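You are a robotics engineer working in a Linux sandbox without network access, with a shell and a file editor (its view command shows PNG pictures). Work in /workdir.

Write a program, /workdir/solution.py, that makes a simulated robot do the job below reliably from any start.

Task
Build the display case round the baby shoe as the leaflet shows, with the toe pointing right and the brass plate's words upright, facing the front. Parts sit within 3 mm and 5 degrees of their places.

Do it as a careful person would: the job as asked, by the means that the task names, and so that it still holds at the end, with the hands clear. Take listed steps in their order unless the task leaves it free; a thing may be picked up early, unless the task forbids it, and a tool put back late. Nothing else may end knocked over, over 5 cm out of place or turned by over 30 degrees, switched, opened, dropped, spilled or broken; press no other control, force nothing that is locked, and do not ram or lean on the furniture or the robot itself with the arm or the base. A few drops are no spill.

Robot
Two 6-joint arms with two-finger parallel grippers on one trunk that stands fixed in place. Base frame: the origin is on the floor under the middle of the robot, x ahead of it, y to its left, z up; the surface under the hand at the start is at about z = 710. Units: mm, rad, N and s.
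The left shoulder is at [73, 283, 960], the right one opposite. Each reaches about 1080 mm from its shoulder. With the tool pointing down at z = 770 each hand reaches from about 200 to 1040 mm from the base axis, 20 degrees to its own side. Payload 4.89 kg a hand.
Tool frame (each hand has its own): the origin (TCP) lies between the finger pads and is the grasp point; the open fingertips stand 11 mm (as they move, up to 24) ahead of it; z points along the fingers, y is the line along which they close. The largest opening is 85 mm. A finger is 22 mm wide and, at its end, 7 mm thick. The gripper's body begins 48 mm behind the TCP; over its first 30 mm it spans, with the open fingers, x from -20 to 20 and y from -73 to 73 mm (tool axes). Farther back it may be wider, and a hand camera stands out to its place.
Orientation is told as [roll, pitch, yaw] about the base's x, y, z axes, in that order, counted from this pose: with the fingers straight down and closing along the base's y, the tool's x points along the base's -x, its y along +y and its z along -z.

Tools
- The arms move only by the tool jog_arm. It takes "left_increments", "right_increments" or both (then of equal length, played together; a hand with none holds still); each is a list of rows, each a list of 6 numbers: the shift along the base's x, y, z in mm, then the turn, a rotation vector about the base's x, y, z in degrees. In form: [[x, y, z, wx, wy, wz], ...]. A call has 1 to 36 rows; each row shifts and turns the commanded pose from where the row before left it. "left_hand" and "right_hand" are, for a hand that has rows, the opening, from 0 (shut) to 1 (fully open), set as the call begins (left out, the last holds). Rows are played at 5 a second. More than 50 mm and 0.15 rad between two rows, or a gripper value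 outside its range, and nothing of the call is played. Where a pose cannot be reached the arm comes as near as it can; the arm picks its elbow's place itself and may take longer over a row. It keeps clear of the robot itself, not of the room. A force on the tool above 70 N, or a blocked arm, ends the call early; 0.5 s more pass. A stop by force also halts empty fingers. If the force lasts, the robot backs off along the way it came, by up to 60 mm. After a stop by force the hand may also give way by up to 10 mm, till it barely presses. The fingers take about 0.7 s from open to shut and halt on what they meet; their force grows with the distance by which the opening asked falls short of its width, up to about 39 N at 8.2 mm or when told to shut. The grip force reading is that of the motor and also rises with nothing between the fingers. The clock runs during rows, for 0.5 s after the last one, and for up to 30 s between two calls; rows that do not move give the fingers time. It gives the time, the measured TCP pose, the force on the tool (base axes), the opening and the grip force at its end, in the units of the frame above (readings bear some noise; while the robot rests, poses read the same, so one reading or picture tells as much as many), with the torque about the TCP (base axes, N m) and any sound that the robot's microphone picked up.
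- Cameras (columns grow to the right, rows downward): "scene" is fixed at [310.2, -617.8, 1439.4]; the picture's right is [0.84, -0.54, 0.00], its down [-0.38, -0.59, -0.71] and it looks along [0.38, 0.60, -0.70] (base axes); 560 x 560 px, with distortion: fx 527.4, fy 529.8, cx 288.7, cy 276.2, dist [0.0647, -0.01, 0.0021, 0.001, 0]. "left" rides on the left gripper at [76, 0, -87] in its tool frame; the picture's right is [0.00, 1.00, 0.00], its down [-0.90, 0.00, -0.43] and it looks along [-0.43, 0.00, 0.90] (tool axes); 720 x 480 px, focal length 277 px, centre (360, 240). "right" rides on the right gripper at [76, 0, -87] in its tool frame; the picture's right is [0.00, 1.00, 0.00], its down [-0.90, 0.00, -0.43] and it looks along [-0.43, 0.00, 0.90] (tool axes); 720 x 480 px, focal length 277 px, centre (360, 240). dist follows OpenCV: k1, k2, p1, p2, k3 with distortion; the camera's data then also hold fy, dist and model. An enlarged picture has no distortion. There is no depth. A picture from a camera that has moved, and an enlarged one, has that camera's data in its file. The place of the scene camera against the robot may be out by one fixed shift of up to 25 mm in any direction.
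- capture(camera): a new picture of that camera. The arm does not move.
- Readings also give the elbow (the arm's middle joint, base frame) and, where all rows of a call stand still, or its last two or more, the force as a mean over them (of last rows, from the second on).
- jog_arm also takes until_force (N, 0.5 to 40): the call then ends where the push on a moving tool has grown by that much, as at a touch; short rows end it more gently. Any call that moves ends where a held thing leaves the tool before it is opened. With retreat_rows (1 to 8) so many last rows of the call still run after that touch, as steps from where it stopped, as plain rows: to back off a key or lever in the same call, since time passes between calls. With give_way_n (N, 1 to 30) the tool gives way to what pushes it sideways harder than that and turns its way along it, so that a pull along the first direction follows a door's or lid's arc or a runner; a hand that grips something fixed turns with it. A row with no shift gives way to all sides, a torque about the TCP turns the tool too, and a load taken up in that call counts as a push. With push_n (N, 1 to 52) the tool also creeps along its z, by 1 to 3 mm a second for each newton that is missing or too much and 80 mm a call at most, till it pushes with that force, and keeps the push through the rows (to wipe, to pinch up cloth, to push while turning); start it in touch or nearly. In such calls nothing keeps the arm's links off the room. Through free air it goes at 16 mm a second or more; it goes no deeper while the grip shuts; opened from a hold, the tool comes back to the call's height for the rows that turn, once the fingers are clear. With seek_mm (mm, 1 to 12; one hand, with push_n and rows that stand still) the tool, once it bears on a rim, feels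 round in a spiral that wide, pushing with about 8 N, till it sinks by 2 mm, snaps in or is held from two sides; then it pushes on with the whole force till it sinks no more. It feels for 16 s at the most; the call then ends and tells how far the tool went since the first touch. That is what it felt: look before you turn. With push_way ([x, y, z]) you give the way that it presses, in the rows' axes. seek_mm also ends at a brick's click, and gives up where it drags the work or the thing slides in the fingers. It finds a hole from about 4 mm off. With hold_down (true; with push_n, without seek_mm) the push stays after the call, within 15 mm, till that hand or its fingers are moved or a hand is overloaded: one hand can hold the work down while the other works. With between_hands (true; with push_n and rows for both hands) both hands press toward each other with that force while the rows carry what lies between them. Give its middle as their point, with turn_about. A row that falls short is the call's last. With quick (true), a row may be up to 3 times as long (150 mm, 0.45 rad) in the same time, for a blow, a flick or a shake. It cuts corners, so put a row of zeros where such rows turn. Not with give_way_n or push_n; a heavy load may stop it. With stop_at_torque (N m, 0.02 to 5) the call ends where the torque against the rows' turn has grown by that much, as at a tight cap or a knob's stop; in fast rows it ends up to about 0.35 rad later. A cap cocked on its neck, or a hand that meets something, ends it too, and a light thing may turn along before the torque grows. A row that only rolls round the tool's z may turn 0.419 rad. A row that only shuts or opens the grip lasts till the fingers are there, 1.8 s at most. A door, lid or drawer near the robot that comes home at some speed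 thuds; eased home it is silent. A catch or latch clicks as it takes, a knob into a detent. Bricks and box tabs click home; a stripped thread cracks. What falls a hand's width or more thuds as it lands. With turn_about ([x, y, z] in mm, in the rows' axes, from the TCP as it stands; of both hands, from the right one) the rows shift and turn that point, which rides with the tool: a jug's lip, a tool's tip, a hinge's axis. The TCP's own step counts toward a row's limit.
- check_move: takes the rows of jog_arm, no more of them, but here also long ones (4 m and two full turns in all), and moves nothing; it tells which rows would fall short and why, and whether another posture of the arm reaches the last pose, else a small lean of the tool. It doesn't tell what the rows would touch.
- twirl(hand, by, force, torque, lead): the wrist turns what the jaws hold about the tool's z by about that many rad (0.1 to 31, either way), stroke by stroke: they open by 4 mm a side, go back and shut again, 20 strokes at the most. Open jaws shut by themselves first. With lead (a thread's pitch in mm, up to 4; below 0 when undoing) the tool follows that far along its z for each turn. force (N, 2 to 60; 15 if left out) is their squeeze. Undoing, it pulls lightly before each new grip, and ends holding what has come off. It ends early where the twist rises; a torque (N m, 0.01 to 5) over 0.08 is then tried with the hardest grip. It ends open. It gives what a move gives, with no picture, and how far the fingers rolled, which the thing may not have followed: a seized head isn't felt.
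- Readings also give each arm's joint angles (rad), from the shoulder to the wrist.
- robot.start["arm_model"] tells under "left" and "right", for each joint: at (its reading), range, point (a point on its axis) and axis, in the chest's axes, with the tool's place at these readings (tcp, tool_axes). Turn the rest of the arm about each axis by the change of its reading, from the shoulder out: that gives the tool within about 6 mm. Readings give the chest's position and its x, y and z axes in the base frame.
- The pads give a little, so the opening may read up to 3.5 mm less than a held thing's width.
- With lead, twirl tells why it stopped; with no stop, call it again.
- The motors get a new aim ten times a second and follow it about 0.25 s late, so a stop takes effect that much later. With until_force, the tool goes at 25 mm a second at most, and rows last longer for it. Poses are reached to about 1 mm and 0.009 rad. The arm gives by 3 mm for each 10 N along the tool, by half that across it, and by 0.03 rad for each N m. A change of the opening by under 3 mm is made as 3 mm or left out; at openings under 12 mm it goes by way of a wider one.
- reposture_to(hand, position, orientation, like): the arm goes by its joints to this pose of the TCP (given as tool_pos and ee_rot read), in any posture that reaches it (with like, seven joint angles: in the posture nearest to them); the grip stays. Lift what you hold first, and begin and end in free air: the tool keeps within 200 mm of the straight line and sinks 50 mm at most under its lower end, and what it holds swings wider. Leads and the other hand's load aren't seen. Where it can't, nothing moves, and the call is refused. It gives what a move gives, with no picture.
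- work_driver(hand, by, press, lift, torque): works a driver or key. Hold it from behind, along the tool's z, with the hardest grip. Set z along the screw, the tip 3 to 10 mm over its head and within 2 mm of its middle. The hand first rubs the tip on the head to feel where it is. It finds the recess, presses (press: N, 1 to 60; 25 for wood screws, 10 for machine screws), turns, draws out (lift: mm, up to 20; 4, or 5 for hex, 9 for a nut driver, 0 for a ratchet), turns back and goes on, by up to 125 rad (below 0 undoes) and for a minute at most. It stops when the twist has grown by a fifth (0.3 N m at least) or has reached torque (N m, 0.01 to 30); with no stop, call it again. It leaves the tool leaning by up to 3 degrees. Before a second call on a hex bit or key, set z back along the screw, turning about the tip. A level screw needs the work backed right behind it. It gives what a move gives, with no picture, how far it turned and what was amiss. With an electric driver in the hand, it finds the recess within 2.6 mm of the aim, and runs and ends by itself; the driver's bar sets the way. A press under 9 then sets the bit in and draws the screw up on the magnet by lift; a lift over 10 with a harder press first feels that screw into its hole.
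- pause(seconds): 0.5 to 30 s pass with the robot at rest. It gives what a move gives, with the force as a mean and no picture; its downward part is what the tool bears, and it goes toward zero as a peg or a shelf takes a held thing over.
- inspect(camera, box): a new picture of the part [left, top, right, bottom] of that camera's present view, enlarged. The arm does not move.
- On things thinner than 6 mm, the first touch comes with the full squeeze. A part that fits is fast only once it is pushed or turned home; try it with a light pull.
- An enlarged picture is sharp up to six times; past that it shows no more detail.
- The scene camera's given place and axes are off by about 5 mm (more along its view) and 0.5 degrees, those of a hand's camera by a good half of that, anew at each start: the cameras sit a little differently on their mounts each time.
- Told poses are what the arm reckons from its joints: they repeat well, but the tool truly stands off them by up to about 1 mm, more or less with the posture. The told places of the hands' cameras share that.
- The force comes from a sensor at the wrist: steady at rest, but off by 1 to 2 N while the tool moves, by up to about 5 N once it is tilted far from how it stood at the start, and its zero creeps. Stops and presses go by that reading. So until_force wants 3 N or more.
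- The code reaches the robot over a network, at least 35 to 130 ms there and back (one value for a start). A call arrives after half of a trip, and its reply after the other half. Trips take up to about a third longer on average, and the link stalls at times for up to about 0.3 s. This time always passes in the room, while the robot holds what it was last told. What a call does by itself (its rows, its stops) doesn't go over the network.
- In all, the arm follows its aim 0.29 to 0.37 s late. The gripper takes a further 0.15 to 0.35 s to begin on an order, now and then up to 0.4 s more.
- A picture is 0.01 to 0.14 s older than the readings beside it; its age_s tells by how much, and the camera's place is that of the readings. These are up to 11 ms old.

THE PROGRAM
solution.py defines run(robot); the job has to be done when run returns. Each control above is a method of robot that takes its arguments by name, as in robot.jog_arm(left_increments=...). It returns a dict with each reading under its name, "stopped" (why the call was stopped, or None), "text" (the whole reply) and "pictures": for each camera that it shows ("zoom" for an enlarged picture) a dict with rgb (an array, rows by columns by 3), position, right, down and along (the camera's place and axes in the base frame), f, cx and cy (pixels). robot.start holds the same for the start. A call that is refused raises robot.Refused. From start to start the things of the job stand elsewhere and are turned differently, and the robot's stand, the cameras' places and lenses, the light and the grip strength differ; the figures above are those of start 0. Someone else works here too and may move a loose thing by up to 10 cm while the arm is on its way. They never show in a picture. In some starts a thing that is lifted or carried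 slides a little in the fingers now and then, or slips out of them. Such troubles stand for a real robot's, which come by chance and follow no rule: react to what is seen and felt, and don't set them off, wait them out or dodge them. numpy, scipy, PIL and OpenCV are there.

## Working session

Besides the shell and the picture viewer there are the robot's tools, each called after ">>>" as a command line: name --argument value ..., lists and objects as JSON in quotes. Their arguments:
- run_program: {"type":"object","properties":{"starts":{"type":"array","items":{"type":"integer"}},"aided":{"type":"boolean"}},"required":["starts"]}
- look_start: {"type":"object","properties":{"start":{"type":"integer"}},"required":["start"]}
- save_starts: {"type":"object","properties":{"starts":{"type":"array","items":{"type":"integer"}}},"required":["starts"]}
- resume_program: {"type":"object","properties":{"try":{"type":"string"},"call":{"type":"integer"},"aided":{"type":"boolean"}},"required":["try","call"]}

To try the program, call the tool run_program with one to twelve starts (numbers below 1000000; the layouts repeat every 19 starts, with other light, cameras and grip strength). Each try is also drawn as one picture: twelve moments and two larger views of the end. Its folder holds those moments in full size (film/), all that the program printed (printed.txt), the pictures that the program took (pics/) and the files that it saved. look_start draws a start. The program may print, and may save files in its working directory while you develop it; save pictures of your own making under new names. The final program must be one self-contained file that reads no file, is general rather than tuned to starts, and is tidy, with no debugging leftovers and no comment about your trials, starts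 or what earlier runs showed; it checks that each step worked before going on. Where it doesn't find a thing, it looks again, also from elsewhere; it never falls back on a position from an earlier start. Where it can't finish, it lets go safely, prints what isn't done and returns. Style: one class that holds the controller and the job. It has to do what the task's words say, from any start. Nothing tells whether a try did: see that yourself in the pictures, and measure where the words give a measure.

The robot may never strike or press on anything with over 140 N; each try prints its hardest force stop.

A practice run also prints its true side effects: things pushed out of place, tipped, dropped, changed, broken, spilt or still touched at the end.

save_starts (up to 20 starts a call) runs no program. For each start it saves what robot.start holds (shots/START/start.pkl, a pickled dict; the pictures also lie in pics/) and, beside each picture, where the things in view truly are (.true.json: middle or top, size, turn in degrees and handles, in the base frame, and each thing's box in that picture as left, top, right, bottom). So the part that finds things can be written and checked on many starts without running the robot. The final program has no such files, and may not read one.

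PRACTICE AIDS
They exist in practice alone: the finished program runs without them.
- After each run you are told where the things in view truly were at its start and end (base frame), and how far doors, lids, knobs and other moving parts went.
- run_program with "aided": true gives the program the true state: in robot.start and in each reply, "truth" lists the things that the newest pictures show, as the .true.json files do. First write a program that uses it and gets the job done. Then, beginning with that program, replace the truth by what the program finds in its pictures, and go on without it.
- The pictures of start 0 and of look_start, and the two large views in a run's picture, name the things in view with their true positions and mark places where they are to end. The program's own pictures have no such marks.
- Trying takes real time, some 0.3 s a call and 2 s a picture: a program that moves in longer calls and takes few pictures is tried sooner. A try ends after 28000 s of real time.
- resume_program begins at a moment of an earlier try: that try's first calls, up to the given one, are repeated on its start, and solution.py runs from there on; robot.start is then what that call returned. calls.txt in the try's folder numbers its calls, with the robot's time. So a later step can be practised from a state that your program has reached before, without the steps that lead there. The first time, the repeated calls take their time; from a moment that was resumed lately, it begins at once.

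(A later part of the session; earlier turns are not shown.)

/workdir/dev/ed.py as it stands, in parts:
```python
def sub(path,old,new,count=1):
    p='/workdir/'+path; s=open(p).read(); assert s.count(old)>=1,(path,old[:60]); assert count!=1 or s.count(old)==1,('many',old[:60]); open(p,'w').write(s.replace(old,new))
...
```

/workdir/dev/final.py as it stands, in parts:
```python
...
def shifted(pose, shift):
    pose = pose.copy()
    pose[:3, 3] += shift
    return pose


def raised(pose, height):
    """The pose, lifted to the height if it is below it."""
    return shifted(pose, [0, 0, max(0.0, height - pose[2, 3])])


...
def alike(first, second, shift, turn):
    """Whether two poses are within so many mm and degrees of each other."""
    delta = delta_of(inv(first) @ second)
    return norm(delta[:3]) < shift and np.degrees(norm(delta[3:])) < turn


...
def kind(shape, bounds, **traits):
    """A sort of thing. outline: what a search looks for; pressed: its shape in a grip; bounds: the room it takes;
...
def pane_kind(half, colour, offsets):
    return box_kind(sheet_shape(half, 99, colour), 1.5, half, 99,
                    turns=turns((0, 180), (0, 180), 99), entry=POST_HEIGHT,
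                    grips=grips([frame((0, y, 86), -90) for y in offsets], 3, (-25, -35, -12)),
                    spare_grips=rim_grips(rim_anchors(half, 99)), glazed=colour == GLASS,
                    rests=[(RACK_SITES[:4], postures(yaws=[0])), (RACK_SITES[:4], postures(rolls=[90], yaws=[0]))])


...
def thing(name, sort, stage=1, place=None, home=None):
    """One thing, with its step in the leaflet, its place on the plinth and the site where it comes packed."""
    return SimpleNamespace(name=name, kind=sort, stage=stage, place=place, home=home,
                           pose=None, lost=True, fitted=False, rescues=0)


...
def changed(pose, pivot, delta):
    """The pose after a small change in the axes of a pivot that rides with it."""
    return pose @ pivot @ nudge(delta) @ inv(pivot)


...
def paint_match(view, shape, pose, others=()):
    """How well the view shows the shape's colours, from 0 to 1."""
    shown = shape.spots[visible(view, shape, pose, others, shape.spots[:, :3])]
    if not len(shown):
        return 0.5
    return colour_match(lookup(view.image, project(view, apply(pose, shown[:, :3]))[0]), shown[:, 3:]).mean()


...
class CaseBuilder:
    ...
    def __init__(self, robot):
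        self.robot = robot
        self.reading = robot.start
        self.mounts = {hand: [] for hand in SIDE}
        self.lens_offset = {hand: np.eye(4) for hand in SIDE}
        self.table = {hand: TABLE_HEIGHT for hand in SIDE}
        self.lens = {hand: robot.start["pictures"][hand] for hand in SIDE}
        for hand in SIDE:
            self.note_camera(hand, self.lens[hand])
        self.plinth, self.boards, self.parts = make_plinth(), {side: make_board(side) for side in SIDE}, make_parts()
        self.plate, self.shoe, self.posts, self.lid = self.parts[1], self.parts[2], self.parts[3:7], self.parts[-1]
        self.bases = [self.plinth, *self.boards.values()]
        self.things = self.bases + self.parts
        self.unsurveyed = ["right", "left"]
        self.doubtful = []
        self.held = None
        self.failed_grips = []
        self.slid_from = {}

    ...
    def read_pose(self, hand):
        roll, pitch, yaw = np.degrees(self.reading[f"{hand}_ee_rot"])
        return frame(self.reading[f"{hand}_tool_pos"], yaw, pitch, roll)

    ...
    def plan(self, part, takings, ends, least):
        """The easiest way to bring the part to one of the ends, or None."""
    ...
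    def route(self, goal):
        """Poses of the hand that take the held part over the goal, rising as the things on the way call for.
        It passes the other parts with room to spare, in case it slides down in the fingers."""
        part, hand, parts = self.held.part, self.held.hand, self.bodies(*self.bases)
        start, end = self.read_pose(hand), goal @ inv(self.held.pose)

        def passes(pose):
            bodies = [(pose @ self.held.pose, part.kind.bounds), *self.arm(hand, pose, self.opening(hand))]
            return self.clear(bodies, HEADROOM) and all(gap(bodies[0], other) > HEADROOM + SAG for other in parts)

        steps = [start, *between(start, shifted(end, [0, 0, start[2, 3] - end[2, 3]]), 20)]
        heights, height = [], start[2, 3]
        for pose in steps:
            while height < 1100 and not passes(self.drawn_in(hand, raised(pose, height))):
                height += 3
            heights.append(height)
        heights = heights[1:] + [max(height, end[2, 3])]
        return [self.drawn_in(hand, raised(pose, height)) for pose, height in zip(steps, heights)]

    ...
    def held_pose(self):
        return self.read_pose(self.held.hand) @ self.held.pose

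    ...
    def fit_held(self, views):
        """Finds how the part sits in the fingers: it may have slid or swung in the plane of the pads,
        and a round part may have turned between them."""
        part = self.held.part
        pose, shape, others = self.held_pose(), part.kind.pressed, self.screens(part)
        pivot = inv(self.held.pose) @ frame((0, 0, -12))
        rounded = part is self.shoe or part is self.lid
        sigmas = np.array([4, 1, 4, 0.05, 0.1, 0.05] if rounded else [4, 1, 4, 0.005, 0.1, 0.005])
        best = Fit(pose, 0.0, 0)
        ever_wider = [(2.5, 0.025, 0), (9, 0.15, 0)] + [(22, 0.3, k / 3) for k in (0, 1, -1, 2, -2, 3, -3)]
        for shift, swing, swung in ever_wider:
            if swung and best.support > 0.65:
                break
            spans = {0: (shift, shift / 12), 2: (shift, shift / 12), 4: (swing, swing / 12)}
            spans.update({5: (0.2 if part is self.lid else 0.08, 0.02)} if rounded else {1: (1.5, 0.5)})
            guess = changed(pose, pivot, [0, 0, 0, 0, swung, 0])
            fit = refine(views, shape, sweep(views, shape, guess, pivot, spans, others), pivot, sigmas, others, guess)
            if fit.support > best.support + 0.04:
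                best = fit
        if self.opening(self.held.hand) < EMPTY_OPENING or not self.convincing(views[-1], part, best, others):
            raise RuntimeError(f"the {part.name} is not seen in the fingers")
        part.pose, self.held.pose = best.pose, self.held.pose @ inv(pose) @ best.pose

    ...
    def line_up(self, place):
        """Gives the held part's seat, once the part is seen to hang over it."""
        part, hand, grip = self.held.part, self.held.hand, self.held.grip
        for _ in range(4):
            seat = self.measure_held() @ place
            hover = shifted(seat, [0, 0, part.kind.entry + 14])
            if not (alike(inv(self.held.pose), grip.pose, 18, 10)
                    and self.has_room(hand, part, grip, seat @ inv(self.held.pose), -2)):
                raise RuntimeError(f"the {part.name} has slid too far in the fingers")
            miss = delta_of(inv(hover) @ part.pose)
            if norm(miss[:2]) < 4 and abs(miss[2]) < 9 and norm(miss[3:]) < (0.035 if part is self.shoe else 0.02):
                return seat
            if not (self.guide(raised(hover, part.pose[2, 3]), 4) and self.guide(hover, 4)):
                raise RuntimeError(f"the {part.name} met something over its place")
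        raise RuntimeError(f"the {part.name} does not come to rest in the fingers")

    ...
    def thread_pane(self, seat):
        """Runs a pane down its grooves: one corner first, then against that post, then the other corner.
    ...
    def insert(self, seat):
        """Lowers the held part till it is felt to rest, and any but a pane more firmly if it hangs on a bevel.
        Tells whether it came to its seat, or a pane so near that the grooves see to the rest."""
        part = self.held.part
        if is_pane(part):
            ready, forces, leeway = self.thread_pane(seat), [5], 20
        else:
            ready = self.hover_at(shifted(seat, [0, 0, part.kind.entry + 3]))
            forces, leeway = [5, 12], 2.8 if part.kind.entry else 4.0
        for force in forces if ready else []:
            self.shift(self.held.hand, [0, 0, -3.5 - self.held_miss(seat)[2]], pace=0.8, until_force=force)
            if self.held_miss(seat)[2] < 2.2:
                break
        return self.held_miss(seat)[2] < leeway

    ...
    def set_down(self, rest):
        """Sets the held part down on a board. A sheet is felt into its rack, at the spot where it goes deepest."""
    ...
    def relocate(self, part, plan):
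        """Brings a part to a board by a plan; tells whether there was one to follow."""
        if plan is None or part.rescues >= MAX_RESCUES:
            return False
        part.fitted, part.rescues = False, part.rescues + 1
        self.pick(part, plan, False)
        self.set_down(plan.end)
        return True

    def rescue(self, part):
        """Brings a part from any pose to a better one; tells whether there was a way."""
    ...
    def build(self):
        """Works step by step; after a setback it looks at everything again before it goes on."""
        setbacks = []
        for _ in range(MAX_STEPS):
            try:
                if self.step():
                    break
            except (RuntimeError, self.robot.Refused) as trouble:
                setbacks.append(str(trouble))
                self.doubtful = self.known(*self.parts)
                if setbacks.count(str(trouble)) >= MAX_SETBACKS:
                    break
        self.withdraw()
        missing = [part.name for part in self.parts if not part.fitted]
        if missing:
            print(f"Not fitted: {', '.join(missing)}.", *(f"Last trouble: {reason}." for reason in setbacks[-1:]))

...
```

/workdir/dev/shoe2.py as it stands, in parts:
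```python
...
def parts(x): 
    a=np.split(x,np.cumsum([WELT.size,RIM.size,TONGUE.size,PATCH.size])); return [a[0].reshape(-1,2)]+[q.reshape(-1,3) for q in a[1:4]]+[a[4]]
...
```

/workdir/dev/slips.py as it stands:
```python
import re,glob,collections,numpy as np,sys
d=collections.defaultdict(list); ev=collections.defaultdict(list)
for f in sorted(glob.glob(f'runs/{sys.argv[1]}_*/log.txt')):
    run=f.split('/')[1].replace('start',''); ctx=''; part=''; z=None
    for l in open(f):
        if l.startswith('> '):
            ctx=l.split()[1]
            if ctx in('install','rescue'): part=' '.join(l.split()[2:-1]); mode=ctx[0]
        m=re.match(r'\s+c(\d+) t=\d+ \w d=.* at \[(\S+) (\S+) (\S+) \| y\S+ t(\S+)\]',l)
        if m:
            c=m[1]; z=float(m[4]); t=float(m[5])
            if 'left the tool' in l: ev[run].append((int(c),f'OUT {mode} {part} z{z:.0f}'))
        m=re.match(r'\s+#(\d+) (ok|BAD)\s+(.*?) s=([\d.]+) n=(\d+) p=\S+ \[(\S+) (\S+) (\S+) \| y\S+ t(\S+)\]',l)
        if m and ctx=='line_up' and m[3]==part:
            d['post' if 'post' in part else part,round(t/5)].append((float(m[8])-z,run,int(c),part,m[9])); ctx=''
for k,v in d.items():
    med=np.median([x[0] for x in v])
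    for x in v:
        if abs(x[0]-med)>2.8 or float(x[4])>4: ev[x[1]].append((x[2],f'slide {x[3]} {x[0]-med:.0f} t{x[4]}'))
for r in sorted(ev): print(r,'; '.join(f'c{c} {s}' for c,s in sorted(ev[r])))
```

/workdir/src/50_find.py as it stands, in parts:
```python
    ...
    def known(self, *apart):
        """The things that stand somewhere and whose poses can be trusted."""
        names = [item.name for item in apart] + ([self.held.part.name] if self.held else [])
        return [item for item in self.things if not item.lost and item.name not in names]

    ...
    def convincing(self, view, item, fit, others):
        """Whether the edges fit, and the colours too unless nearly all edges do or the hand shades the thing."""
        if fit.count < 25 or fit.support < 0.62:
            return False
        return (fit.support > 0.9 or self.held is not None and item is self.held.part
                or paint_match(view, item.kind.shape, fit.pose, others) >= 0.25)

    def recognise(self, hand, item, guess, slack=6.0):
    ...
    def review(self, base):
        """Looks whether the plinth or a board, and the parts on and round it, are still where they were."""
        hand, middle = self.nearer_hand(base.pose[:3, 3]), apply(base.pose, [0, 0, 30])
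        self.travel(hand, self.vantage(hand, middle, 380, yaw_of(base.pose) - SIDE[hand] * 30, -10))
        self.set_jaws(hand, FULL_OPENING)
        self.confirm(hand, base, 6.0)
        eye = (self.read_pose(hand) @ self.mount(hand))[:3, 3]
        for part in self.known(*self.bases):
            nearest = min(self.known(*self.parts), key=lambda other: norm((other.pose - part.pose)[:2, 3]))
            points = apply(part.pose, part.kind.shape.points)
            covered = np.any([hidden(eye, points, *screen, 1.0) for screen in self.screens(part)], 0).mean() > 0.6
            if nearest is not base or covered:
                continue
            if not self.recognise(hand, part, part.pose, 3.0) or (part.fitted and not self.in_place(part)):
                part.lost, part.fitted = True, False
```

```bash
cd /workdir; rm -rf dev/src_038; cp -r src dev/src_038; cd dev; cat > _e.py <<'E'
from ed import *
sub('src/25_kit.py','''for y in offsets], 3, (-25, -35, -12)),''','''for y in offsets], 3, (-25, -35, -12), (26, 12)),''')
sub('src/40_base.py','''        self.plate, self.shoe, self.posts, self.lid = self.parts[1], self.parts[2], self.parts[3:7], self.parts[-1]
''','''        self.pad, self.plate, self.shoe = self.parts[:3]
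        self.posts, self.lid = self.parts[3:7], self.parts[-1]
''')
sub('src/50_find.py','''unless nearly all edges do or the hand shades the thing."""''','''unless nearly all edges do or a laden hand shades the thing."""''')
sub('src/50_find.py','''        return (fit.support > 0.9 or self.held is not None and item is self.held.part
                or paint_match(view, item.kind.shape, fit.pose, others) >= 0.25)
''','''        return fit.support > 0.9 or bool(self.held) or paint_match(view, item.kind.shape, fit.pose, others) >= 0.25
''')
sub('src/50_find.py','''            if nearest is not base or covered:
''','''            under_shoe = part is self.pad and part.fitted and norm((self.shoe.pose - part.pose)[:2, 3]) < 30
            if nearest is not base or covered or under_shoe:
''')
sub('src/60_build.py','''                self.doubtful = self.known(*self.parts)
''','''                self.doubtful = list(self.bases)
''')
sub('src/60_build.py','''        self.set_down(plan.end)
        return True
''','''        self.set_down(plan.end)
        self.doubtful.append(self.plinth)
        return True
''')
sub('src/60_build.py','''self.thread_pane(seat), [5], 20''','''self.thread_pane(seat), [5], 45''')
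sub('src/60_build.py','''            if not (alike(inv(self.held.pose), grip.pose, 18, 10)
''','''            if not (alike(inv(self.held.pose), grip.pose, 40, 12)
''')
sub('src/60_build.py','''        ever_wider = [(2.5, 0.025, 0), (9, 0.15, 0)] + [(22, 0.3, k / 3) for k in (0, 1, -1, 2, -2, 3, -3)]
        for shift, swing, swung in ever_wider:
''','''        ever_wider = [(2.5, 0.025, 0, 0), (9, 0.15, 0, 0)] + [(6, 0.1, sunk, 0) for sunk in (12, 21, 30)]
        ever_wider += [(22, 0.3, 0, k / 3) for k in (0, 1, -1, 2, -2, 3, -3)]
        for shift, swing, sunk, swung in ever_wider:
''')
sub('src/60_build.py','''            guess = changed(pose, pivot, [0, 0, 0, 0, swung, 0])
''','''            guess = shifted(changed(pose, pivot, [0, 0, 0, 0, swung, 0]), [0, 0, -sunk])
''')
sub('src/55_plan.py','''        start, end = self.read_pose(hand), goal @ inv(self.held.pose)
''','''        start, end = self.read_pose(hand), goal @ inv(self.held.pose)
        if alike(raised(self.held_pose(), goal[2, 3]), raised(goal, self.held_pose()[2, 3]), 15, 20):
            return []
''')
E
python _e.py; cd ..; dev/mk.sh; awk 'length>120{print FILENAME": "FNR}' dev/final.py; sed -n 30,66p dev/log.py | cut -c1-250; cat dev/inject.py dev/_x.py | cut -c1-200
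```

```text
1760 dev/final.py
    def g(self,*a,**k):
        L(f'> {name}',*[x.name if hasattr(x,'name') else x for x in a if isinstance(x,(str,SimpleNamespace))],f'c{_c[0]}')
        try: r=f(self,*a,**k)
        except RuntimeError as e: L(f'! {name}: {e}'); raise
        s=fmt(self,a,r)
        if s: L(f'< {name}',s)
        return r
    setattr(CaseBuilder,name,g)
for n in ('install','find','pull_plinth','line_up','review','empty_hand','slide_board','set_down','rescue','survey','measure_askew','follow_loose'):
    if hasattr(CaseBuilder,n): trace(n)
trace('calibrate',lambda s,a,r:f'{D(s.lens_offset[a[0]])} {P(s.plinth.pose)}')
_refine=refine; _last=[None]
def refine(*a,**k):
    _last[0]=_refine(*a,**k); return _last[0]
def TP(name):
    """true pose of a thing's origin (tilt ignored)"""
    for t in _T:
        if t['name']==name: yield frame(t['centre'],t['yaw']+90),t['tilt']
_sh=CaseBuilder.sight_held
def sh(self,hand):
    try: v,p=_sh(self,hand); return v,p
    finally:
        f=_last[0]; m=shifted(self.held.part.place,[0,0,self.held.part.kind.entry]); L(f'  guides {hand[0]} s={f.support:.2f} n={f.count}',np.round(D(inv(self.plinth.pose@m)@f.pose@m),2)[[0,1,2,5]])
CaseBuilder.sight_held=sh
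def true_miss(self,part,tag):
    if not _T: return
    self.robot.capture(camera='scene'); pl=[p for t in _T if 'plinth' in t['name'] for p,_ in TP(t['name'])]
    if not pl: return
    seat=pl[0]@frame((8,0,0))@part.place; c=corners_of(self.held_pose() if self.held else part.pose,part.kind.bounds).mean(0)
    t=min(_T,key=lambda t:norm(np.array(t.get('centre',[0,0,0]))-c)); d=D(inv(seat)@frame(t['centre'],t['yaw']+90))
    L('  TRUE',tag,t['name'],d[:3],'yaw %.1f'%wrap(d[5],90),'tilt',t['tilt'])
_ha=CaseBuilder.hover_at
def ha(self,pose):
    r=_ha(self,pose); L('  hover miss',self.held_miss(pose)); true_miss(self,self.held.part,'hover'); return r
CaseBuilder.hover_at=ha
_lg=CaseBuilder.let_go
def lg(self):

_carry=CaseBuilder.carry; _R={}
def carry(self,goal):
    if not _R:
        g=_R['g']=np.random.default_rng(int(self.robot.start['pictures']['left']['rgb'].sum())%100000+SEED)
        names=[p.name for p in self.parts]; w=np.array(WEIGHTS,float)
        _R['todo']=list(g.choice(names,NDROPS,False,w/w.sum())); L('TODO',[str(n) for n in _R['todo']])
    part,hand=self.held.part,self.held.hand
    if part.name not in _R['todo']: return _carry(self,goal)
    _R['todo'].remove(part.name); path=self.route(goal); self.shift(hand,[0,0,18],pace=4,until_force=20)
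    rows=[]; play=self.play; self.play=lambda h,r,**o:rows.extend(r); self.move(hand,*path,pace=20); del self.play
    k=min(int(_R['g'].integers(1,17)),max(1,len(rows)-4)); w=self.opening(hand)
    self.play(hand,rows[:k]); L('DROP',part.name,'row',k,'of',len(rows),P(self.held_pose()))
    self.play(hand,rows[k:k+4],**{hand+'_hand':min(1,(w+14)/85)})
    raise RuntimeError(f"the way of the {part.name} was cut short")
CaseBuilder.carry=carry
SEED=7; NDROPS=3; CAP=5400; WEIGHTS=[1,1.3,1.5,.5,.5,.5,.5,1.3,1,1,1,1]
```

```bash
cd /workdir && ls && cat dev/mk.sh && wc -l src/*.py dev/final.py solution.py && ls runs | tail -15
```

```text
__pycache__
dev
pics
runs
shots
solution.py
src
start0
#!/bin/bash
cd /workdir; cat src/*.py > dev/final.py; cat dev/final.py dev/log.py "$@" > solution.py; python -m py_compile solution.py && wc -l dev/final.py
    28 src/00_head.py
   142 src/10_geometry.py
   181 src/20_shapes.py
   168 src/25_kit.py
   201 src/30_vision.py
   109 src/35_locate.py
   177 src/40_base.py
   205 src/50_find.py
   104 src/55_plan.py
   445 src/60_build.py
  1760 dev/final.py
  1883 solution.py
  5403 total
037_start333
037_start334
037_start335
038_start336
038_start337
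038_start338
038_start339
038_start340
038_start341
038_start342
038_start343
038_start344
038_start345
038_start346
038_start347
```

```bash
cd /workdir && diff -ru dev/src_038 src | head -300
```

```text
diff -ru dev/src_038/25_kit.py src/25_kit.py
--- dev/src_038/25_kit.py	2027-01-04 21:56:17.807781229 +0000
+++ src/25_kit.py	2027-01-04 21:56:17.836194075 +0000
@@ -66,7 +66,7 @@
 def pane_kind(half, colour, offsets):
     return box_kind(sheet_shape(half, 99, colour), 1.5, half, 99,
                     turns=turns((0, 180), (0, 180), 99), entry=POST_HEIGHT,
-                    grips=grips([frame((0, y, 86), -90) for y in offsets], 3, (-25, -35, -12)),
+                    grips=grips([frame((0, y, 86), -90) for y in offsets], 3, (-25, -35, -12), (26, 12)),
                     spare_grips=rim_grips(rim_anchors(half, 99)), glazed=colour == GLASS,
                     rests=[(RACK_SITES[:4], postures(yaws=[0])), (RACK_SITES[:4], postures(rolls=[90], yaws=[0]))])
 
diff -ru dev/src_038/40_base.py src/40_base.py
--- dev/src_038/40_base.py	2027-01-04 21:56:17.807690799 +0000
+++ src/40_base.py	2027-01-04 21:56:17.839617022 +0000
@@ -15,7 +15,8 @@
         for hand in SIDE:
             self.note_camera(hand, self.lens[hand])
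         self.plinth, self.boards, self.parts = make_plinth(), {side: make_board(side) for side in SIDE}, make_parts()
-        self.plate, self.shoe, self.posts, self.lid = self.parts[1], self.parts[2], self.parts[3:7], self.parts[-1]
+        self.pad, self.plate, self.shoe = self.parts[:3]
+        self.posts, self.lid = self.parts[3:7], self.parts[-1]
         self.bases = [self.plinth, *self.boards.values()]
         self.things = self.bases + self.parts
         self.unsurveyed = ["right", "left"]
diff -ru dev/src_038/50_find.py src/50_find.py
--- dev/src_038/50_find.py	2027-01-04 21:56:17.808704178 +0000
+++ src/50_find.py	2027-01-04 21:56:17.840367931 +0000
@@ -47,11 +47,10 @@
         return fit.pose if self.convincing(view, item, fit, others) else None
 
     def convincing(self, view, item, fit, others):
-        """Whether the edges fit, and the colours too unless nearly all edges do or the hand shades the thing."""
+        """Whether the edges fit, and the colours too unless nearly all edges do or a laden hand shades the thing."""
         if fit.count < 25 or fit.support < 0.62:
             return False
-        return (fit.support > 0.9 or self.held is not None and item is self.held.part
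-                or paint_match(view, item.kind.shape, fit.pose, others) >= 0.25)
+        return fit.support > 0.9 or bool(self.held) or paint_match(view, item.kind.shape, fit.pose, others) >= 0.25
 
     def recognise(self, hand, item, guess, slack=6.0):
         """Looks for a thing at about the guess, from where the hand is, and notes its pose."""
@@ -198,7 +197,8 @@
             nearest = min(self.known(*self.parts), key=lambda other: norm((other.pose - part.pose)[:2, 3]))
             points = apply(part.pose, part.kind.shape.points)
             covered = np.any([hidden(eye, points, *screen, 1.0) for screen in self.screens(part)], 0).mean() > 0.6
-            if nearest is not base or covered:
+            under_shoe = part is self.pad and part.fitted and norm((self.shoe.pose - part.pose)[:2, 3]) < 30
+            if nearest is not base or covered or under_shoe:
                 continue
             if not self.recognise(hand, part, part.pose, 3.0) or (part.fitted and not self.in_place(part)):
                 part.lost, part.fitted = True, False
diff -ru dev/src_038/55_plan.py src/55_plan.py
--- dev/src_038/55_plan.py	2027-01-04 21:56:17.809391277 +0000
+++ src/55_plan.py	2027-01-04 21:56:17.843876129 +0000
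@@ -86,6 +86,8 @@
         It passes the other parts with room to spare, in case it slides down in the fingers."""
         part, hand, parts = self.held.part, self.held.hand, self.bodies(*self.bases)
         start, end = self.read_pose(hand), goal @ inv(self.held.pose)
+        if alike(raised(self.held_pose(), goal[2, 3]), raised(goal, self.held_pose()[2, 3]), 15, 20):
+            return []
 
         def passes(pose):
             bodies = [(pose @ self.held.pose, part.kind.bounds), *self.arm(hand, pose, self.opening(hand))]
diff -ru dev/src_038/60_build.py src/60_build.py
--- dev/src_038/60_build.py	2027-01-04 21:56:17.809062948 +0000
+++ src/60_build.py	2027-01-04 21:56:17.841837700 +0000
@@ -89,13 +89,14 @@
         rounded = part is self.shoe or part is self.lid
         sigmas = np.array([4, 1, 4, 0.05, 0.1, 0.05] if rounded else [4, 1, 4, 0.005, 0.1, 0.005])
         best = Fit(pose, 0.0, 0)
-        ever_wider = [(2.5, 0.025, 0), (9, 0.15, 0)] + [(22, 0.3, k / 3) for k in (0, 1, -1, 2, -2, 3, -3)]
-        for shift, swing, swung in ever_wider:
+        ever_wider = [(2.5, 0.025, 0, 0), (9, 0.15, 0, 0)] + [(6, 0.1, sunk, 0) for sunk in (12, 21, 30)]
+        ever_wider += [(22, 0.3, 0, k / 3) for k in (0, 1, -1, 2, -2, 3, -3)]
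+        for shift, swing, sunk, swung in ever_wider:
             if swung and best.support > 0.65:
                 break
             spans = {0: (shift, shift / 12), 2: (shift, shift / 12), 4: (swing, swing / 12)}
             spans.update({5: (0.2 if part is self.lid else 0.08, 0.02)} if rounded else {1: (1.5, 0.5)})
-            guess = changed(pose, pivot, [0, 0, 0, 0, swung, 0])
+            guess = shifted(changed(pose, pivot, [0, 0, 0, 0, swung, 0]), [0, 0, -sunk])
             fit = refine(views, shape, sweep(views, shape, guess, pivot, spans, others), pivot, sigmas, others, guess)
             if fit.support > best.support + 0.04:
                 best = fit
@@ -128,7 +129,7 @@
         for _ in range(4):
             seat = self.measure_held() @ place
             hover = shifted(seat, [0, 0, part.kind.entry + 14])
-            if not (alike(inv(self.held.pose), grip.pose, 18, 10)
+            if not (alike(inv(self.held.pose), grip.pose, 40, 12)
                     and self.has_room(hand, part, grip, seat @ inv(self.held.pose), -2)):
                 raise RuntimeError(f"the {part.name} has slid too far in the fingers")
             miss = delta_of(inv(hover) @ part.pose)
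@@ -178,7 +179,7 @@
         Tells whether it came to its seat, or a pane so near that the grooves see to the rest."""
         part = self.held.part
         if is_pane(part):
-            ready, forces, leeway = self.thread_pane(seat), [5], 20
+            ready, forces, leeway = self.thread_pane(seat), [5], 45
         else:
             ready = self.hover_at(shifted(seat, [0, 0, part.kind.entry + 3]))
             forces, leeway = [5, 12], 2.8 if part.kind.entry else 4.0
@@ -269,6 +270,7 @@
         part.fitted, part.rescues = False, part.rescues + 1
         self.pick(part, plan, False)
         self.set_down(plan.end)
+        self.doubtful.append(self.plinth)
         return True
 
     def rescue(self, part):
@@ -420,7 +422,7 @@
                     break
             except (RuntimeError, self.robot.Refused) as trouble:
                 setbacks.append(str(trouble))
-                self.doubtful = self.known(*self.parts)
+                self.doubtful = list(self.bases)
                 if setbacks.count(str(trouble)) >= MAX_SETBACKS:
                     break
         self.withdraw()
```

```bash
cd /workdir && sed -n 78,104p src/55_plan.py && dev/mk.sh && cp -r src dev/src_039
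```

```text
    def plan_removal(self, part):
        """A way to get the part out of a tight spot, even if it is only left on a board the way it lies."""
        rests = self.rests(part, OPEN_SITES, [turn @ part.pose for turn in postures()])
        return (self.plan_rescue(part, -3.5)
                or self.plan(part, self.takings(part, part.pose, part.kind.spare_grips, -3.5), rests, 0.5))

    def route(self, goal):
        """Poses of the hand that take the held part over the goal, rising as the things on the way call for.
        It passes the other parts with room to spare, in case it slides down in the fingers."""
        part, hand, parts = self.held.part, self.held.hand, self.bodies(*self.bases)
        start, end = self.read_pose(hand), goal @ inv(self.held.pose)
        if alike(raised(self.held_pose(), goal[2, 3]), raised(goal, self.held_pose()[2, 3]), 15, 20):
            return []

        def passes(pose):
            bodies = [(pose @ self.held.pose, part.kind.bounds), *self.arm(hand, pose, self.opening(hand))]
            return self.clear(bodies, HEADROOM) and all(gap(bodies[0], other) > HEADROOM + SAG for other in parts)

        steps = [start, *between(start, shifted(end, [0, 0, start[2, 3] - end[2, 3]]), 20)]
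        heights, height = [], start[2, 3]
        for pose in steps:
            while height < 1100 and not passes(self.drawn_in(hand, raised(pose, height))):
                height += 3
            heights.append(height)
        heights = heights[1:] + [max(height, end[2, 3])]
        return [self.drawn_in(hand, raised(pose, height)) for pose, height in zip(steps, heights)]

1760 dev/final.py
```

>>> run_program --starts '[340,341,342,348,349,350]'

```text
start 340: the program ran to its end; ended at 783 s after 407 calls; force stops 0; side effects: none; picture: runs/039_start340/film.png
truly, at the start (base frame, mm): stone plinth middle [742.0, -76.0, 727.0], turned -92.0 degrees; felt pad middle [606.0, 181.0, 727.0], turned -92.0 degrees; baby shoe middle [618.0, -260.0, 743.0], turned -166.0 degrees; corner post middle [680.0, 304.0, 768.0], turned -92.0 degrees; corner post middle [678.0, 244.0, 768.0], turned -92.0 degrees; corner post middle [676.0, 184.0, 768.0], turned -92.0 degrees; corner post middle [674.0, 124.0, 768.0], turned -92.0 degrees; back panel middle [843.0, 228.0, 767.0], turned -92.0 degrees; long pane middle [793.0, 230.0, 767.0], turned -92.0 degrees; short pane middle [744.0, 271.0, 767.0], turned -92.0 degrees; short pane middle [740.0, 151.0, 767.0], turned -92.0 degrees; case lid middle [768.0, -352.0, 741.0], turned -88.0 degrees; brass plate middle [575.0, -430.0, 734.0], turned -88.0 degrees; pane board middle [717.0, 212.0, 722.0], turned -92.0 degrees; case lid board middle [688.0, -355.0, 722.0], turned -88.0 degrees; right desk drawer middle [643.0, -235.0, 615.0], slid to 0.0 (shut 0.0, open 260.0)
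truly, at the end (base frame, mm): stone plinth middle [742.0, -76.0, 727.0], turned -92.0 degrees; felt pad middle [750.0, -77.0, 743.0], turned -92.0 degrees; baby shoe middle [750.0, -77.0, 777.0], turned -91.0 degrees; corner post middle [703.0, 13.0, 784.0], turned -92.0 degrees; corner post middle [697.0, -163.0, 784.0], turned -90.0 degrees; corner post middle [802.0, 10.0, 784.0], turned -92.0 degrees; corner post middle [797.0, -166.0, 784.0], turned -92.0 degrees; back panel middle [800.0, -78.0, 783.0], turned -91.0 degrees; long pane middle [700.0, -75.0, 783.0], turned -92.0 degrees; short pane middle [752.0, 11.0, 783.0], turned -2.0 degrees; short pane middle [748.0, -165.0, 783.0], turned -2.0 degrees; case lid middle [749.0, -76.0, 845.0], turned -92.0 degrees; brass plate middle [672.0, -73.0, 750.0], turned -92.0 degrees; case lid board middle [688.0, -355.0, 722.0], turned -88.0 degrees
truly, parts that move: right desk drawer slides from 0 (shut) to 260 (open) mm: 0 at the start, 0 to 0 on the way, 0 at the end; left desk drawer slides from 0 (shut) to 260 (open) mm: 0 at the start, 0 to 0 on the way, 0 at the end

start 341: the program ran to its end; ended at 1048 s after 532 calls; force stops 0; side effects: none; picture: runs/039_start341/film.png
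truly, at the start (base frame, mm): stone plinth middle [803.0, -14.0, 727.0], turned -86.0 degrees; felt pad middle [659.0, 251.0, 727.0], turned -92.0 degrees; baby shoe middle [667.0, -233.0, 743.0], turned 165.0 degrees; corner post middle [734.0, 374.0, 768.0], turned -92.0 degrees; corner post middle [731.0, 314.0, 768.0], turned -92.0 degrees; corner post middle [729.0, 254.0, 768.0], turned -92.0 degrees; corner post middle [727.0, 194.0, 768.0], turned -92.0 degrees; back panel middle [896.0, 298.0, 767.0], turned -92.0 degrees; long pane middle [846.0, 300.0, 767.0], turned -92.0 degrees; short pane middle [797.0, 342.0, 767.0], turned -92.0 degrees; short pane middle [793.0, 222.0, 767.0], turned -92.0 degrees; case lid middle [815.0, -288.0, 741.0], turned -95.0 degrees; brass plate middle [615.0, -341.0, 734.0], turned -95.0 degrees; pane board middle [770.0, 282.0, 722.0], turned -92.0 degrees; black tin lid middle [859.0, 488.0, 727.0], turned -96.0 degrees; black polish tin middle [859.0, 488.0, 719.0], turned -96.0 degrees
truly, at the end (base frame, mm): stone plinth middle [803.0, -14.0, 727.0], turned -86.0 degrees; felt pad middle [811.0, -14.0, 743.0], turned -86.0 degrees; baby shoe middle [811.0, -13.0, 777.0], turned -86.0 degrees; corner post middle [755.0, 71.0, 784.0], turned -86.0 degrees; corner post middle [767.0, -105.0, 784.0], turned -86.0 degrees; corner post middle [855.0, 78.0, 784.0], turned -86.0 degrees; corner post middle [867.0, -97.0, 784.0], turned -86.0 degrees; back panel middle [861.0, -10.0, 783.0], turned -86.0 degrees; long pane middle [761.0, -17.0, 783.0], turned -86.0 degrees; short pane middle [805.0, 74.0, 783.0], turned 4.0 degrees; short pane middle [817.0, -101.0, 783.0], turned 5.0 degrees; case lid middle [811.0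, -13.0, 846.0], turned -86.0 degrees; brass plate middle [733.0, -18.0, 750.0], turned -86.0 degrees
truly, parts that move: right desk drawer slides from 0 (shut) to 260 (open) mm: 0 at the start, 0 to 0 on the way, 0 at the end; left desk drawer slides from 0 (shut) to 260 (open) mm: 0 at the start, 0 to 0 on the way, 0 at the end

start 342: the program ran to its end; ended at 786 s after 400 calls; force stops 0; side effects: none; picture: runs/039_start342/film.png
truly, at the start (base frame, mm): stone plinth middle [769.0, 0.0, 727.0], turned -89.0 degrees; felt pad middle [586.0, 251.0, 727.0], turned -89.0 degrees; baby shoe middle [595.0, -200.0, 743.0], turned 103.0 degrees; corner post middle [654.0, 377.0, 768.0], turned -89.0 degrees; corner post middle [655.0, 317.0, 768.0], turned -89.0 degrees; corner post middle [656.0, 257.0, 768.0], turned -89.0 degrees; corner post middle [657.0, 197.0, 768.0], turned -89.0 degrees; back panel middle [820.0, 309.0, 767.0], turned -89.0 degrees; long pane middle [770.0, 309.0, 767.0], turned -89.0 degrees; short pane middle [719.0, 348.0, 767.0], turned -89.0 degrees; short pane middle [721.0, 228.0, 767.0], turned -89.0 degrees; case lid middle [762.0, -262.0, 741.0], turned -80.0 degrees; brass plate middle [581.0, -363.0, 734.0], turned -80.0 degrees; case lid board middle [683.0, -275.0, 722.0], turned -80.0 degrees; pane board middle [695.0, 287.0, 722.0], turned -89.0 degrees; display case leaflet middle [1003.0, -157.0, 843.0], turned -90.0 degrees
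truly, at the end (base frame, mm): stone plinth middle [769.0, 0.0, 727.0], turned -89.0 degrees; felt pad middle [777.0, 0.0, 743.0], turned -90.0 degrees; baby shoe middle [777.0, 0.0, 777.0], turned -90.0 degrees; corner post middle [727.0, 87.0, 784.0], turned -89.0 degrees; corner post middle [728.0, -89.0, 784.0], turned -90.0 degrees; corner post middle [826.0, 88.0, 784.0], turned -90.0 degrees; corner post middle [829.0, -88.0, 784.0], turned -89.0 degrees; back panel middle [827.0, 0.0, 783.0], turned -89.0 degrees; long pane middle [727.0, -1.0, 783.0], turned -90.0 degrees; short pane middle [777.0, 88.0, 783.0], turned 1.0 degrees; short pane middle [778.0, -88.0, 783.0], turned 0.0 degrees; case lid middle [778.0, 0.0, 845.0], turned -90.0 degrees; brass plate middle [699.0, -1.0, 750.0], turned -90.0 degrees; bar of soap middle [745.0, 618.0, 734.0], turned -95.0 degrees; soap dish middle [745.0, 618.0, 722.0], turned -95.0 degrees
truly, parts that move: right desk drawer slides from 0 (shut) to 260 (open) mm: 0 at the start, 0 to 0 on the way, 0 at the end; left desk drawer slides from 0 (shut) to 260 (open) mm: 0 at the start, 0 to 0 on the way, 0 at the end

start 348: the program ran to its end; ended at 794 s after 407 calls; force stops 0; side effects: none; picture: runs/039_start348/film.png
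truly, at the start (base frame, mm): stone plinth middle [735.0, -106.0, 727.0], turned -89.0 degrees; felt pad middle [597.0, 138.0, 727.0], turned -89.0 degrees; baby shoe middle [653.0, -327.0, 743.0], turned -50.0 degrees; corner post middle [665.0, 264.0, 768.0], turned -89.0 degrees; corner post middle [666.0, 204.0, 768.0], turned -89.0 degrees; corner post middle [667.0, 144.0, 768.0], turned -89.0 degrees; corner post middle [668.0, 84.0, 768.0], turned -89.0 degrees; back panel middle [831.0, 196.0, 767.0], turned -89.0 degrees; long pane middle [781.0, 195.0, 767.0], turned -89.0 degrees; short pane middle [731.0, 234.0, 767.0], turned -89.0 degrees; short pane middle [732.0, 114.0, 767.0], turned -89.0 degrees; case lid middle [789.0, -392.0, 741.0], turned -89.0 degrees; brass plate middle [596.0, -465.0, 734.0], turned -89.0 degrees; pane board middle [707.0, 174.0, 722.0], turned -89.0 degrees; case lid board middle [709.0, -393.0, 722.0], turned -89.0 degrees; black tin lid middle [792.0, 362.0, 727.0], turned -92.0 degrees
truly, at the end (base frame, mm): stone plinth middle [735.0, -106.0, 727.0], turned -89.0 degrees; felt pad middle [743.0, -106.0, 743.0], turned -89.0 degrees; baby shoe middle [744.0, -105.0, 777.0], turned -90.0 degrees; corner post middle [692.0, -18.0, 784.0], turned -90.0 degrees; corner post middle [694.0, -194.0, 784.0], turned -89.0 degrees; corner post middle [792.0, -17.0, 784.0], turned -89.0 degrees; corner post middle [794.0, -193.0, 784.0], turned -89.0 degrees; back panel middle [793.0, -105.0, 783.0], turned -89.0 degrees; long pane middle [693.0, -106.0, 783.0], turned -89.0 degrees; short pane middle [742.0, -18.0, 783.0], turned 1.0 degrees; short pane middle [745.0, -194.0, 783.0], turned 1.0 degrees; case lid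 middle [744.0, -105.0, 845.0], turned -89.0 degrees; brass plate middle [665.0, -106.0, 750.0], turned -89.0 degrees; bar of soap middle [751.0, 511.0, 734.0], turned -82.0 degrees; case lid board middle [709.0, -393.0, 722.0], turned -89.0 degrees; soap dish middle [751.0, 511.0, 722.0], turned -82.0 degrees
truly, parts that move: right desk drawer slides from 0 (shut) to 260 (open) mm: 0 at the start, 0 to 0 on the way, 0 at the end; left desk drawer slides from 0 (shut) to 260 (open) mm: 0 at the start, 0 to 0 on the way, 0 at the end

start 349: the program ran to its end; ended at 816 s after 414 calls; force stops 0; side effects: none; picture: runs/039_start349/film.png
truly, at the start (base frame, mm): stone plinth middle [826.0, 116.0, 727.0], turned -91.0 degrees; felt pad middle [639.0, 359.0, 727.0], turned -84.0 degrees; baby shoe middle [735.0, -113.0, 743.0], turned 121.0 degrees; corner post middle [696.0, 491.0, 768.0], turned -84.0 degrees; corner post middle [702.0, 431.0, 768.0], turned -84.0 degrees; corner post middle [708.0, 371.0, 768.0], turned -84.0 degrees; corner post middle [714.0, 312.0, 768.0], turned -84.0 degrees; back panel middle [867.0, 437.0, 767.0], turned -84.0 degrees; long pane middle [817.0, 432.0, 767.0], turned -84.0 degrees; short pane middle [764.0, 467.0, 767.0], turned -84.0 degrees; short pane middle [776.0, 348.0, 767.0], turned -84.0 degrees; case lid middle [879.0, -144.0, 741.0], turned -84.0 degrees; brass plate middle [692.0, -233.0, 734.0], turned -84.0 degrees; case lid board middle [800.0, -152.0, 722.0], turned -84.0 degrees; pane board middle [745.0, 405.0, 722.0], turned -84.0 degrees; right desk drawer middle [731.0, -48.0, 615.0], slid to 0.0 (shut 0.0, open 260.0)
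truly, at the end (base frame, mm): stone plinth middle [755.0, 125.0, 727.0], turned -91.0 degrees; felt pad middle [763.0, 124.0, 743.0], turned -91.0 degrees; baby shoe middle [763.0, 125.0, 777.0], turned -92.0 degrees; corner post middle [714.0, 213.0, 784.0], turned -91.0 degrees; corner post middle [712.0, 37.0, 784.0], turned -91.0 degrees; corner post middle [814.0, 212.0, 784.0], turned -91.0 degrees; corner post middle [812.0, 36.0, 784.0], turned -90.0 degrees; back panel middle [813.0, 124.0, 783.0], turned -91.0 degrees; long pane middle [713.0, 125.0, 783.0], turned -91.0 degrees; short pane middle [764.0, 212.0, 783.0], turned -1.0 degrees; short pane middle [762.0, 36.0, 783.0], turned -1.0 degrees; case lid middle [763.0, 125.0, 846.0], turned -91.0 degrees; brass plate middle [686.0, 126.0, 750.0], turned -91.0 degrees
truly, parts that move: right desk drawer slides from 0 (shut) to 260 (open) mm: 0 at the start, 0 to 0 on the way, 0 at the end; left desk drawer slides from 0 (shut) to 260 (open) mm: 0 at the start, 0 to 0 on the way, 0 at the end

start 350: the program ran to its end; ended at 1162 s after 581 calls; force stops 0; side effects: none; picture: runs/039_start350/film.png
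truly, at the start (base frame, mm): stone plinth middle [820.0, -233.0, 727.0], turned -108.0 degrees; felt pad middle [690.0, 46.0, 727.0], turned -97.0 degrees; baby shoe middle [663.0, -397.0, 743.0], turned 166.0 degrees; corner post middle [774.0, 162.0, 768.0], turned -97.0 degrees; corner post middle [767.0, 102.0, 768.0], turned -97.0 degrees; corner post middle [760.0, 43.0, 768.0], turned -97.0 degrees; corner post middle [753.0, -17.0, 768.0], turned -97.0 degrees; back panel middle [930.0, 73.0, 767.0], turned -97.0 degrees; long pane middle [880.0, 79.0, 767.0], turned -97.0 degrees; short pane middle [835.0, 124.0, 767.0], turned -97.0 degrees; short pane middle [821.0, 5.0, 767.0], turned -97.0 degrees; case lid middle [817.0, -498.0, 741.0], turned -97.0 degrees; brass plate middle [615.0, -545.0, 734.0], turned -97.0 degrees; black tin lid middle [898.0, 254.0, 727.0], turned -98.0 degrees; pane board middle [803.0, 68.0, 722.0], turned -97.0 degrees; black polish tin middle [898.0, 254.0, 719.0], turned -98.0 degrees
truly, at the end (base frame, mm): stone plinth middle [691.0, -188.0, 727.0], turned -105.0 degrees; felt pad middle [699.0, -190.0, 743.0], turned -105.0 degrees; baby shoe middle [700.0, -189.0, 777.0], turned -106.0 degrees; corner post middle [673.0, -93.0, 784.0], turned -105.0 degrees; corner post middle [628.0, -263.0, 784.0], turned -105.0 degrees; corner post middle [770.0, -118.0, 784.0], turned -105.0 degrees; corner post middle [726.0, -288.0, 784.0], turned -105.0 degrees; back panel middle [748.0, -203.0, 783.0], turned -104.0 degrees; long pane middle [651.0, -178.0, 783.0], turned -105.0 degrees; short pane middle [722.0, -105.0, 783.0], turned -14.0 degrees; short pane middle [677.0, -276.0, 783.0], turned -14.0 degrees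; case lid middle [700.0, -190.0, 845.0], turned -105.0 degrees; brass plate middle [624.0, -170.0, 750.0], turned -105.0 degrees; case lid board middle [738.0, -488.0, 722.0], turned -97.0 degrees
truly, parts that move: right desk drawer slides from 0 (shut) to 260 (open) mm: 0 at the start, 0 to 0 on the way, 0 at the end; left desk drawer slides from 0 (shut) to 260 (open) mm: 0 at the start, 0 to 0 on the way, 0 at the end
```

```bash
cd /workdir; grep "^!!" runs/039_*/log.txt; python dev/slips.py '039'; cat runs/039_*/printed.txt | tail -20
```

```text
runs/039_start341/log.txt:!! c166 the way of the back left post was cut short
runs/039_start341/log.txt:!! c414 the way of the left pane was cut short
runs/039_start350/log.txt:!! c55 the plinth is not where it should be
runs/039_start350/log.txt:!! c498 the way of the lid was cut short
039_340 c194 slide front right post -9 t0.4; c306 slide right pane -4 t1.5
039_341 c166 OUT i back left post z944; c341 slide back panel -5 t4.2; c384 slide right pane 3 t0.2; c414 OUT i left pane z924
039_342 c83 slide brass plate -4 t0.6; c344 slide left pane -3 t1.0
039_348 c176 slide back left post -6 t0.5; c316 slide right pane 4 t0.7
039_350 c159 slide baby shoe -0 t4.3; c413 slide right pane -7 t1.2; c452 slide left pane -3 t0.7; c498 OUT i lid z789
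```

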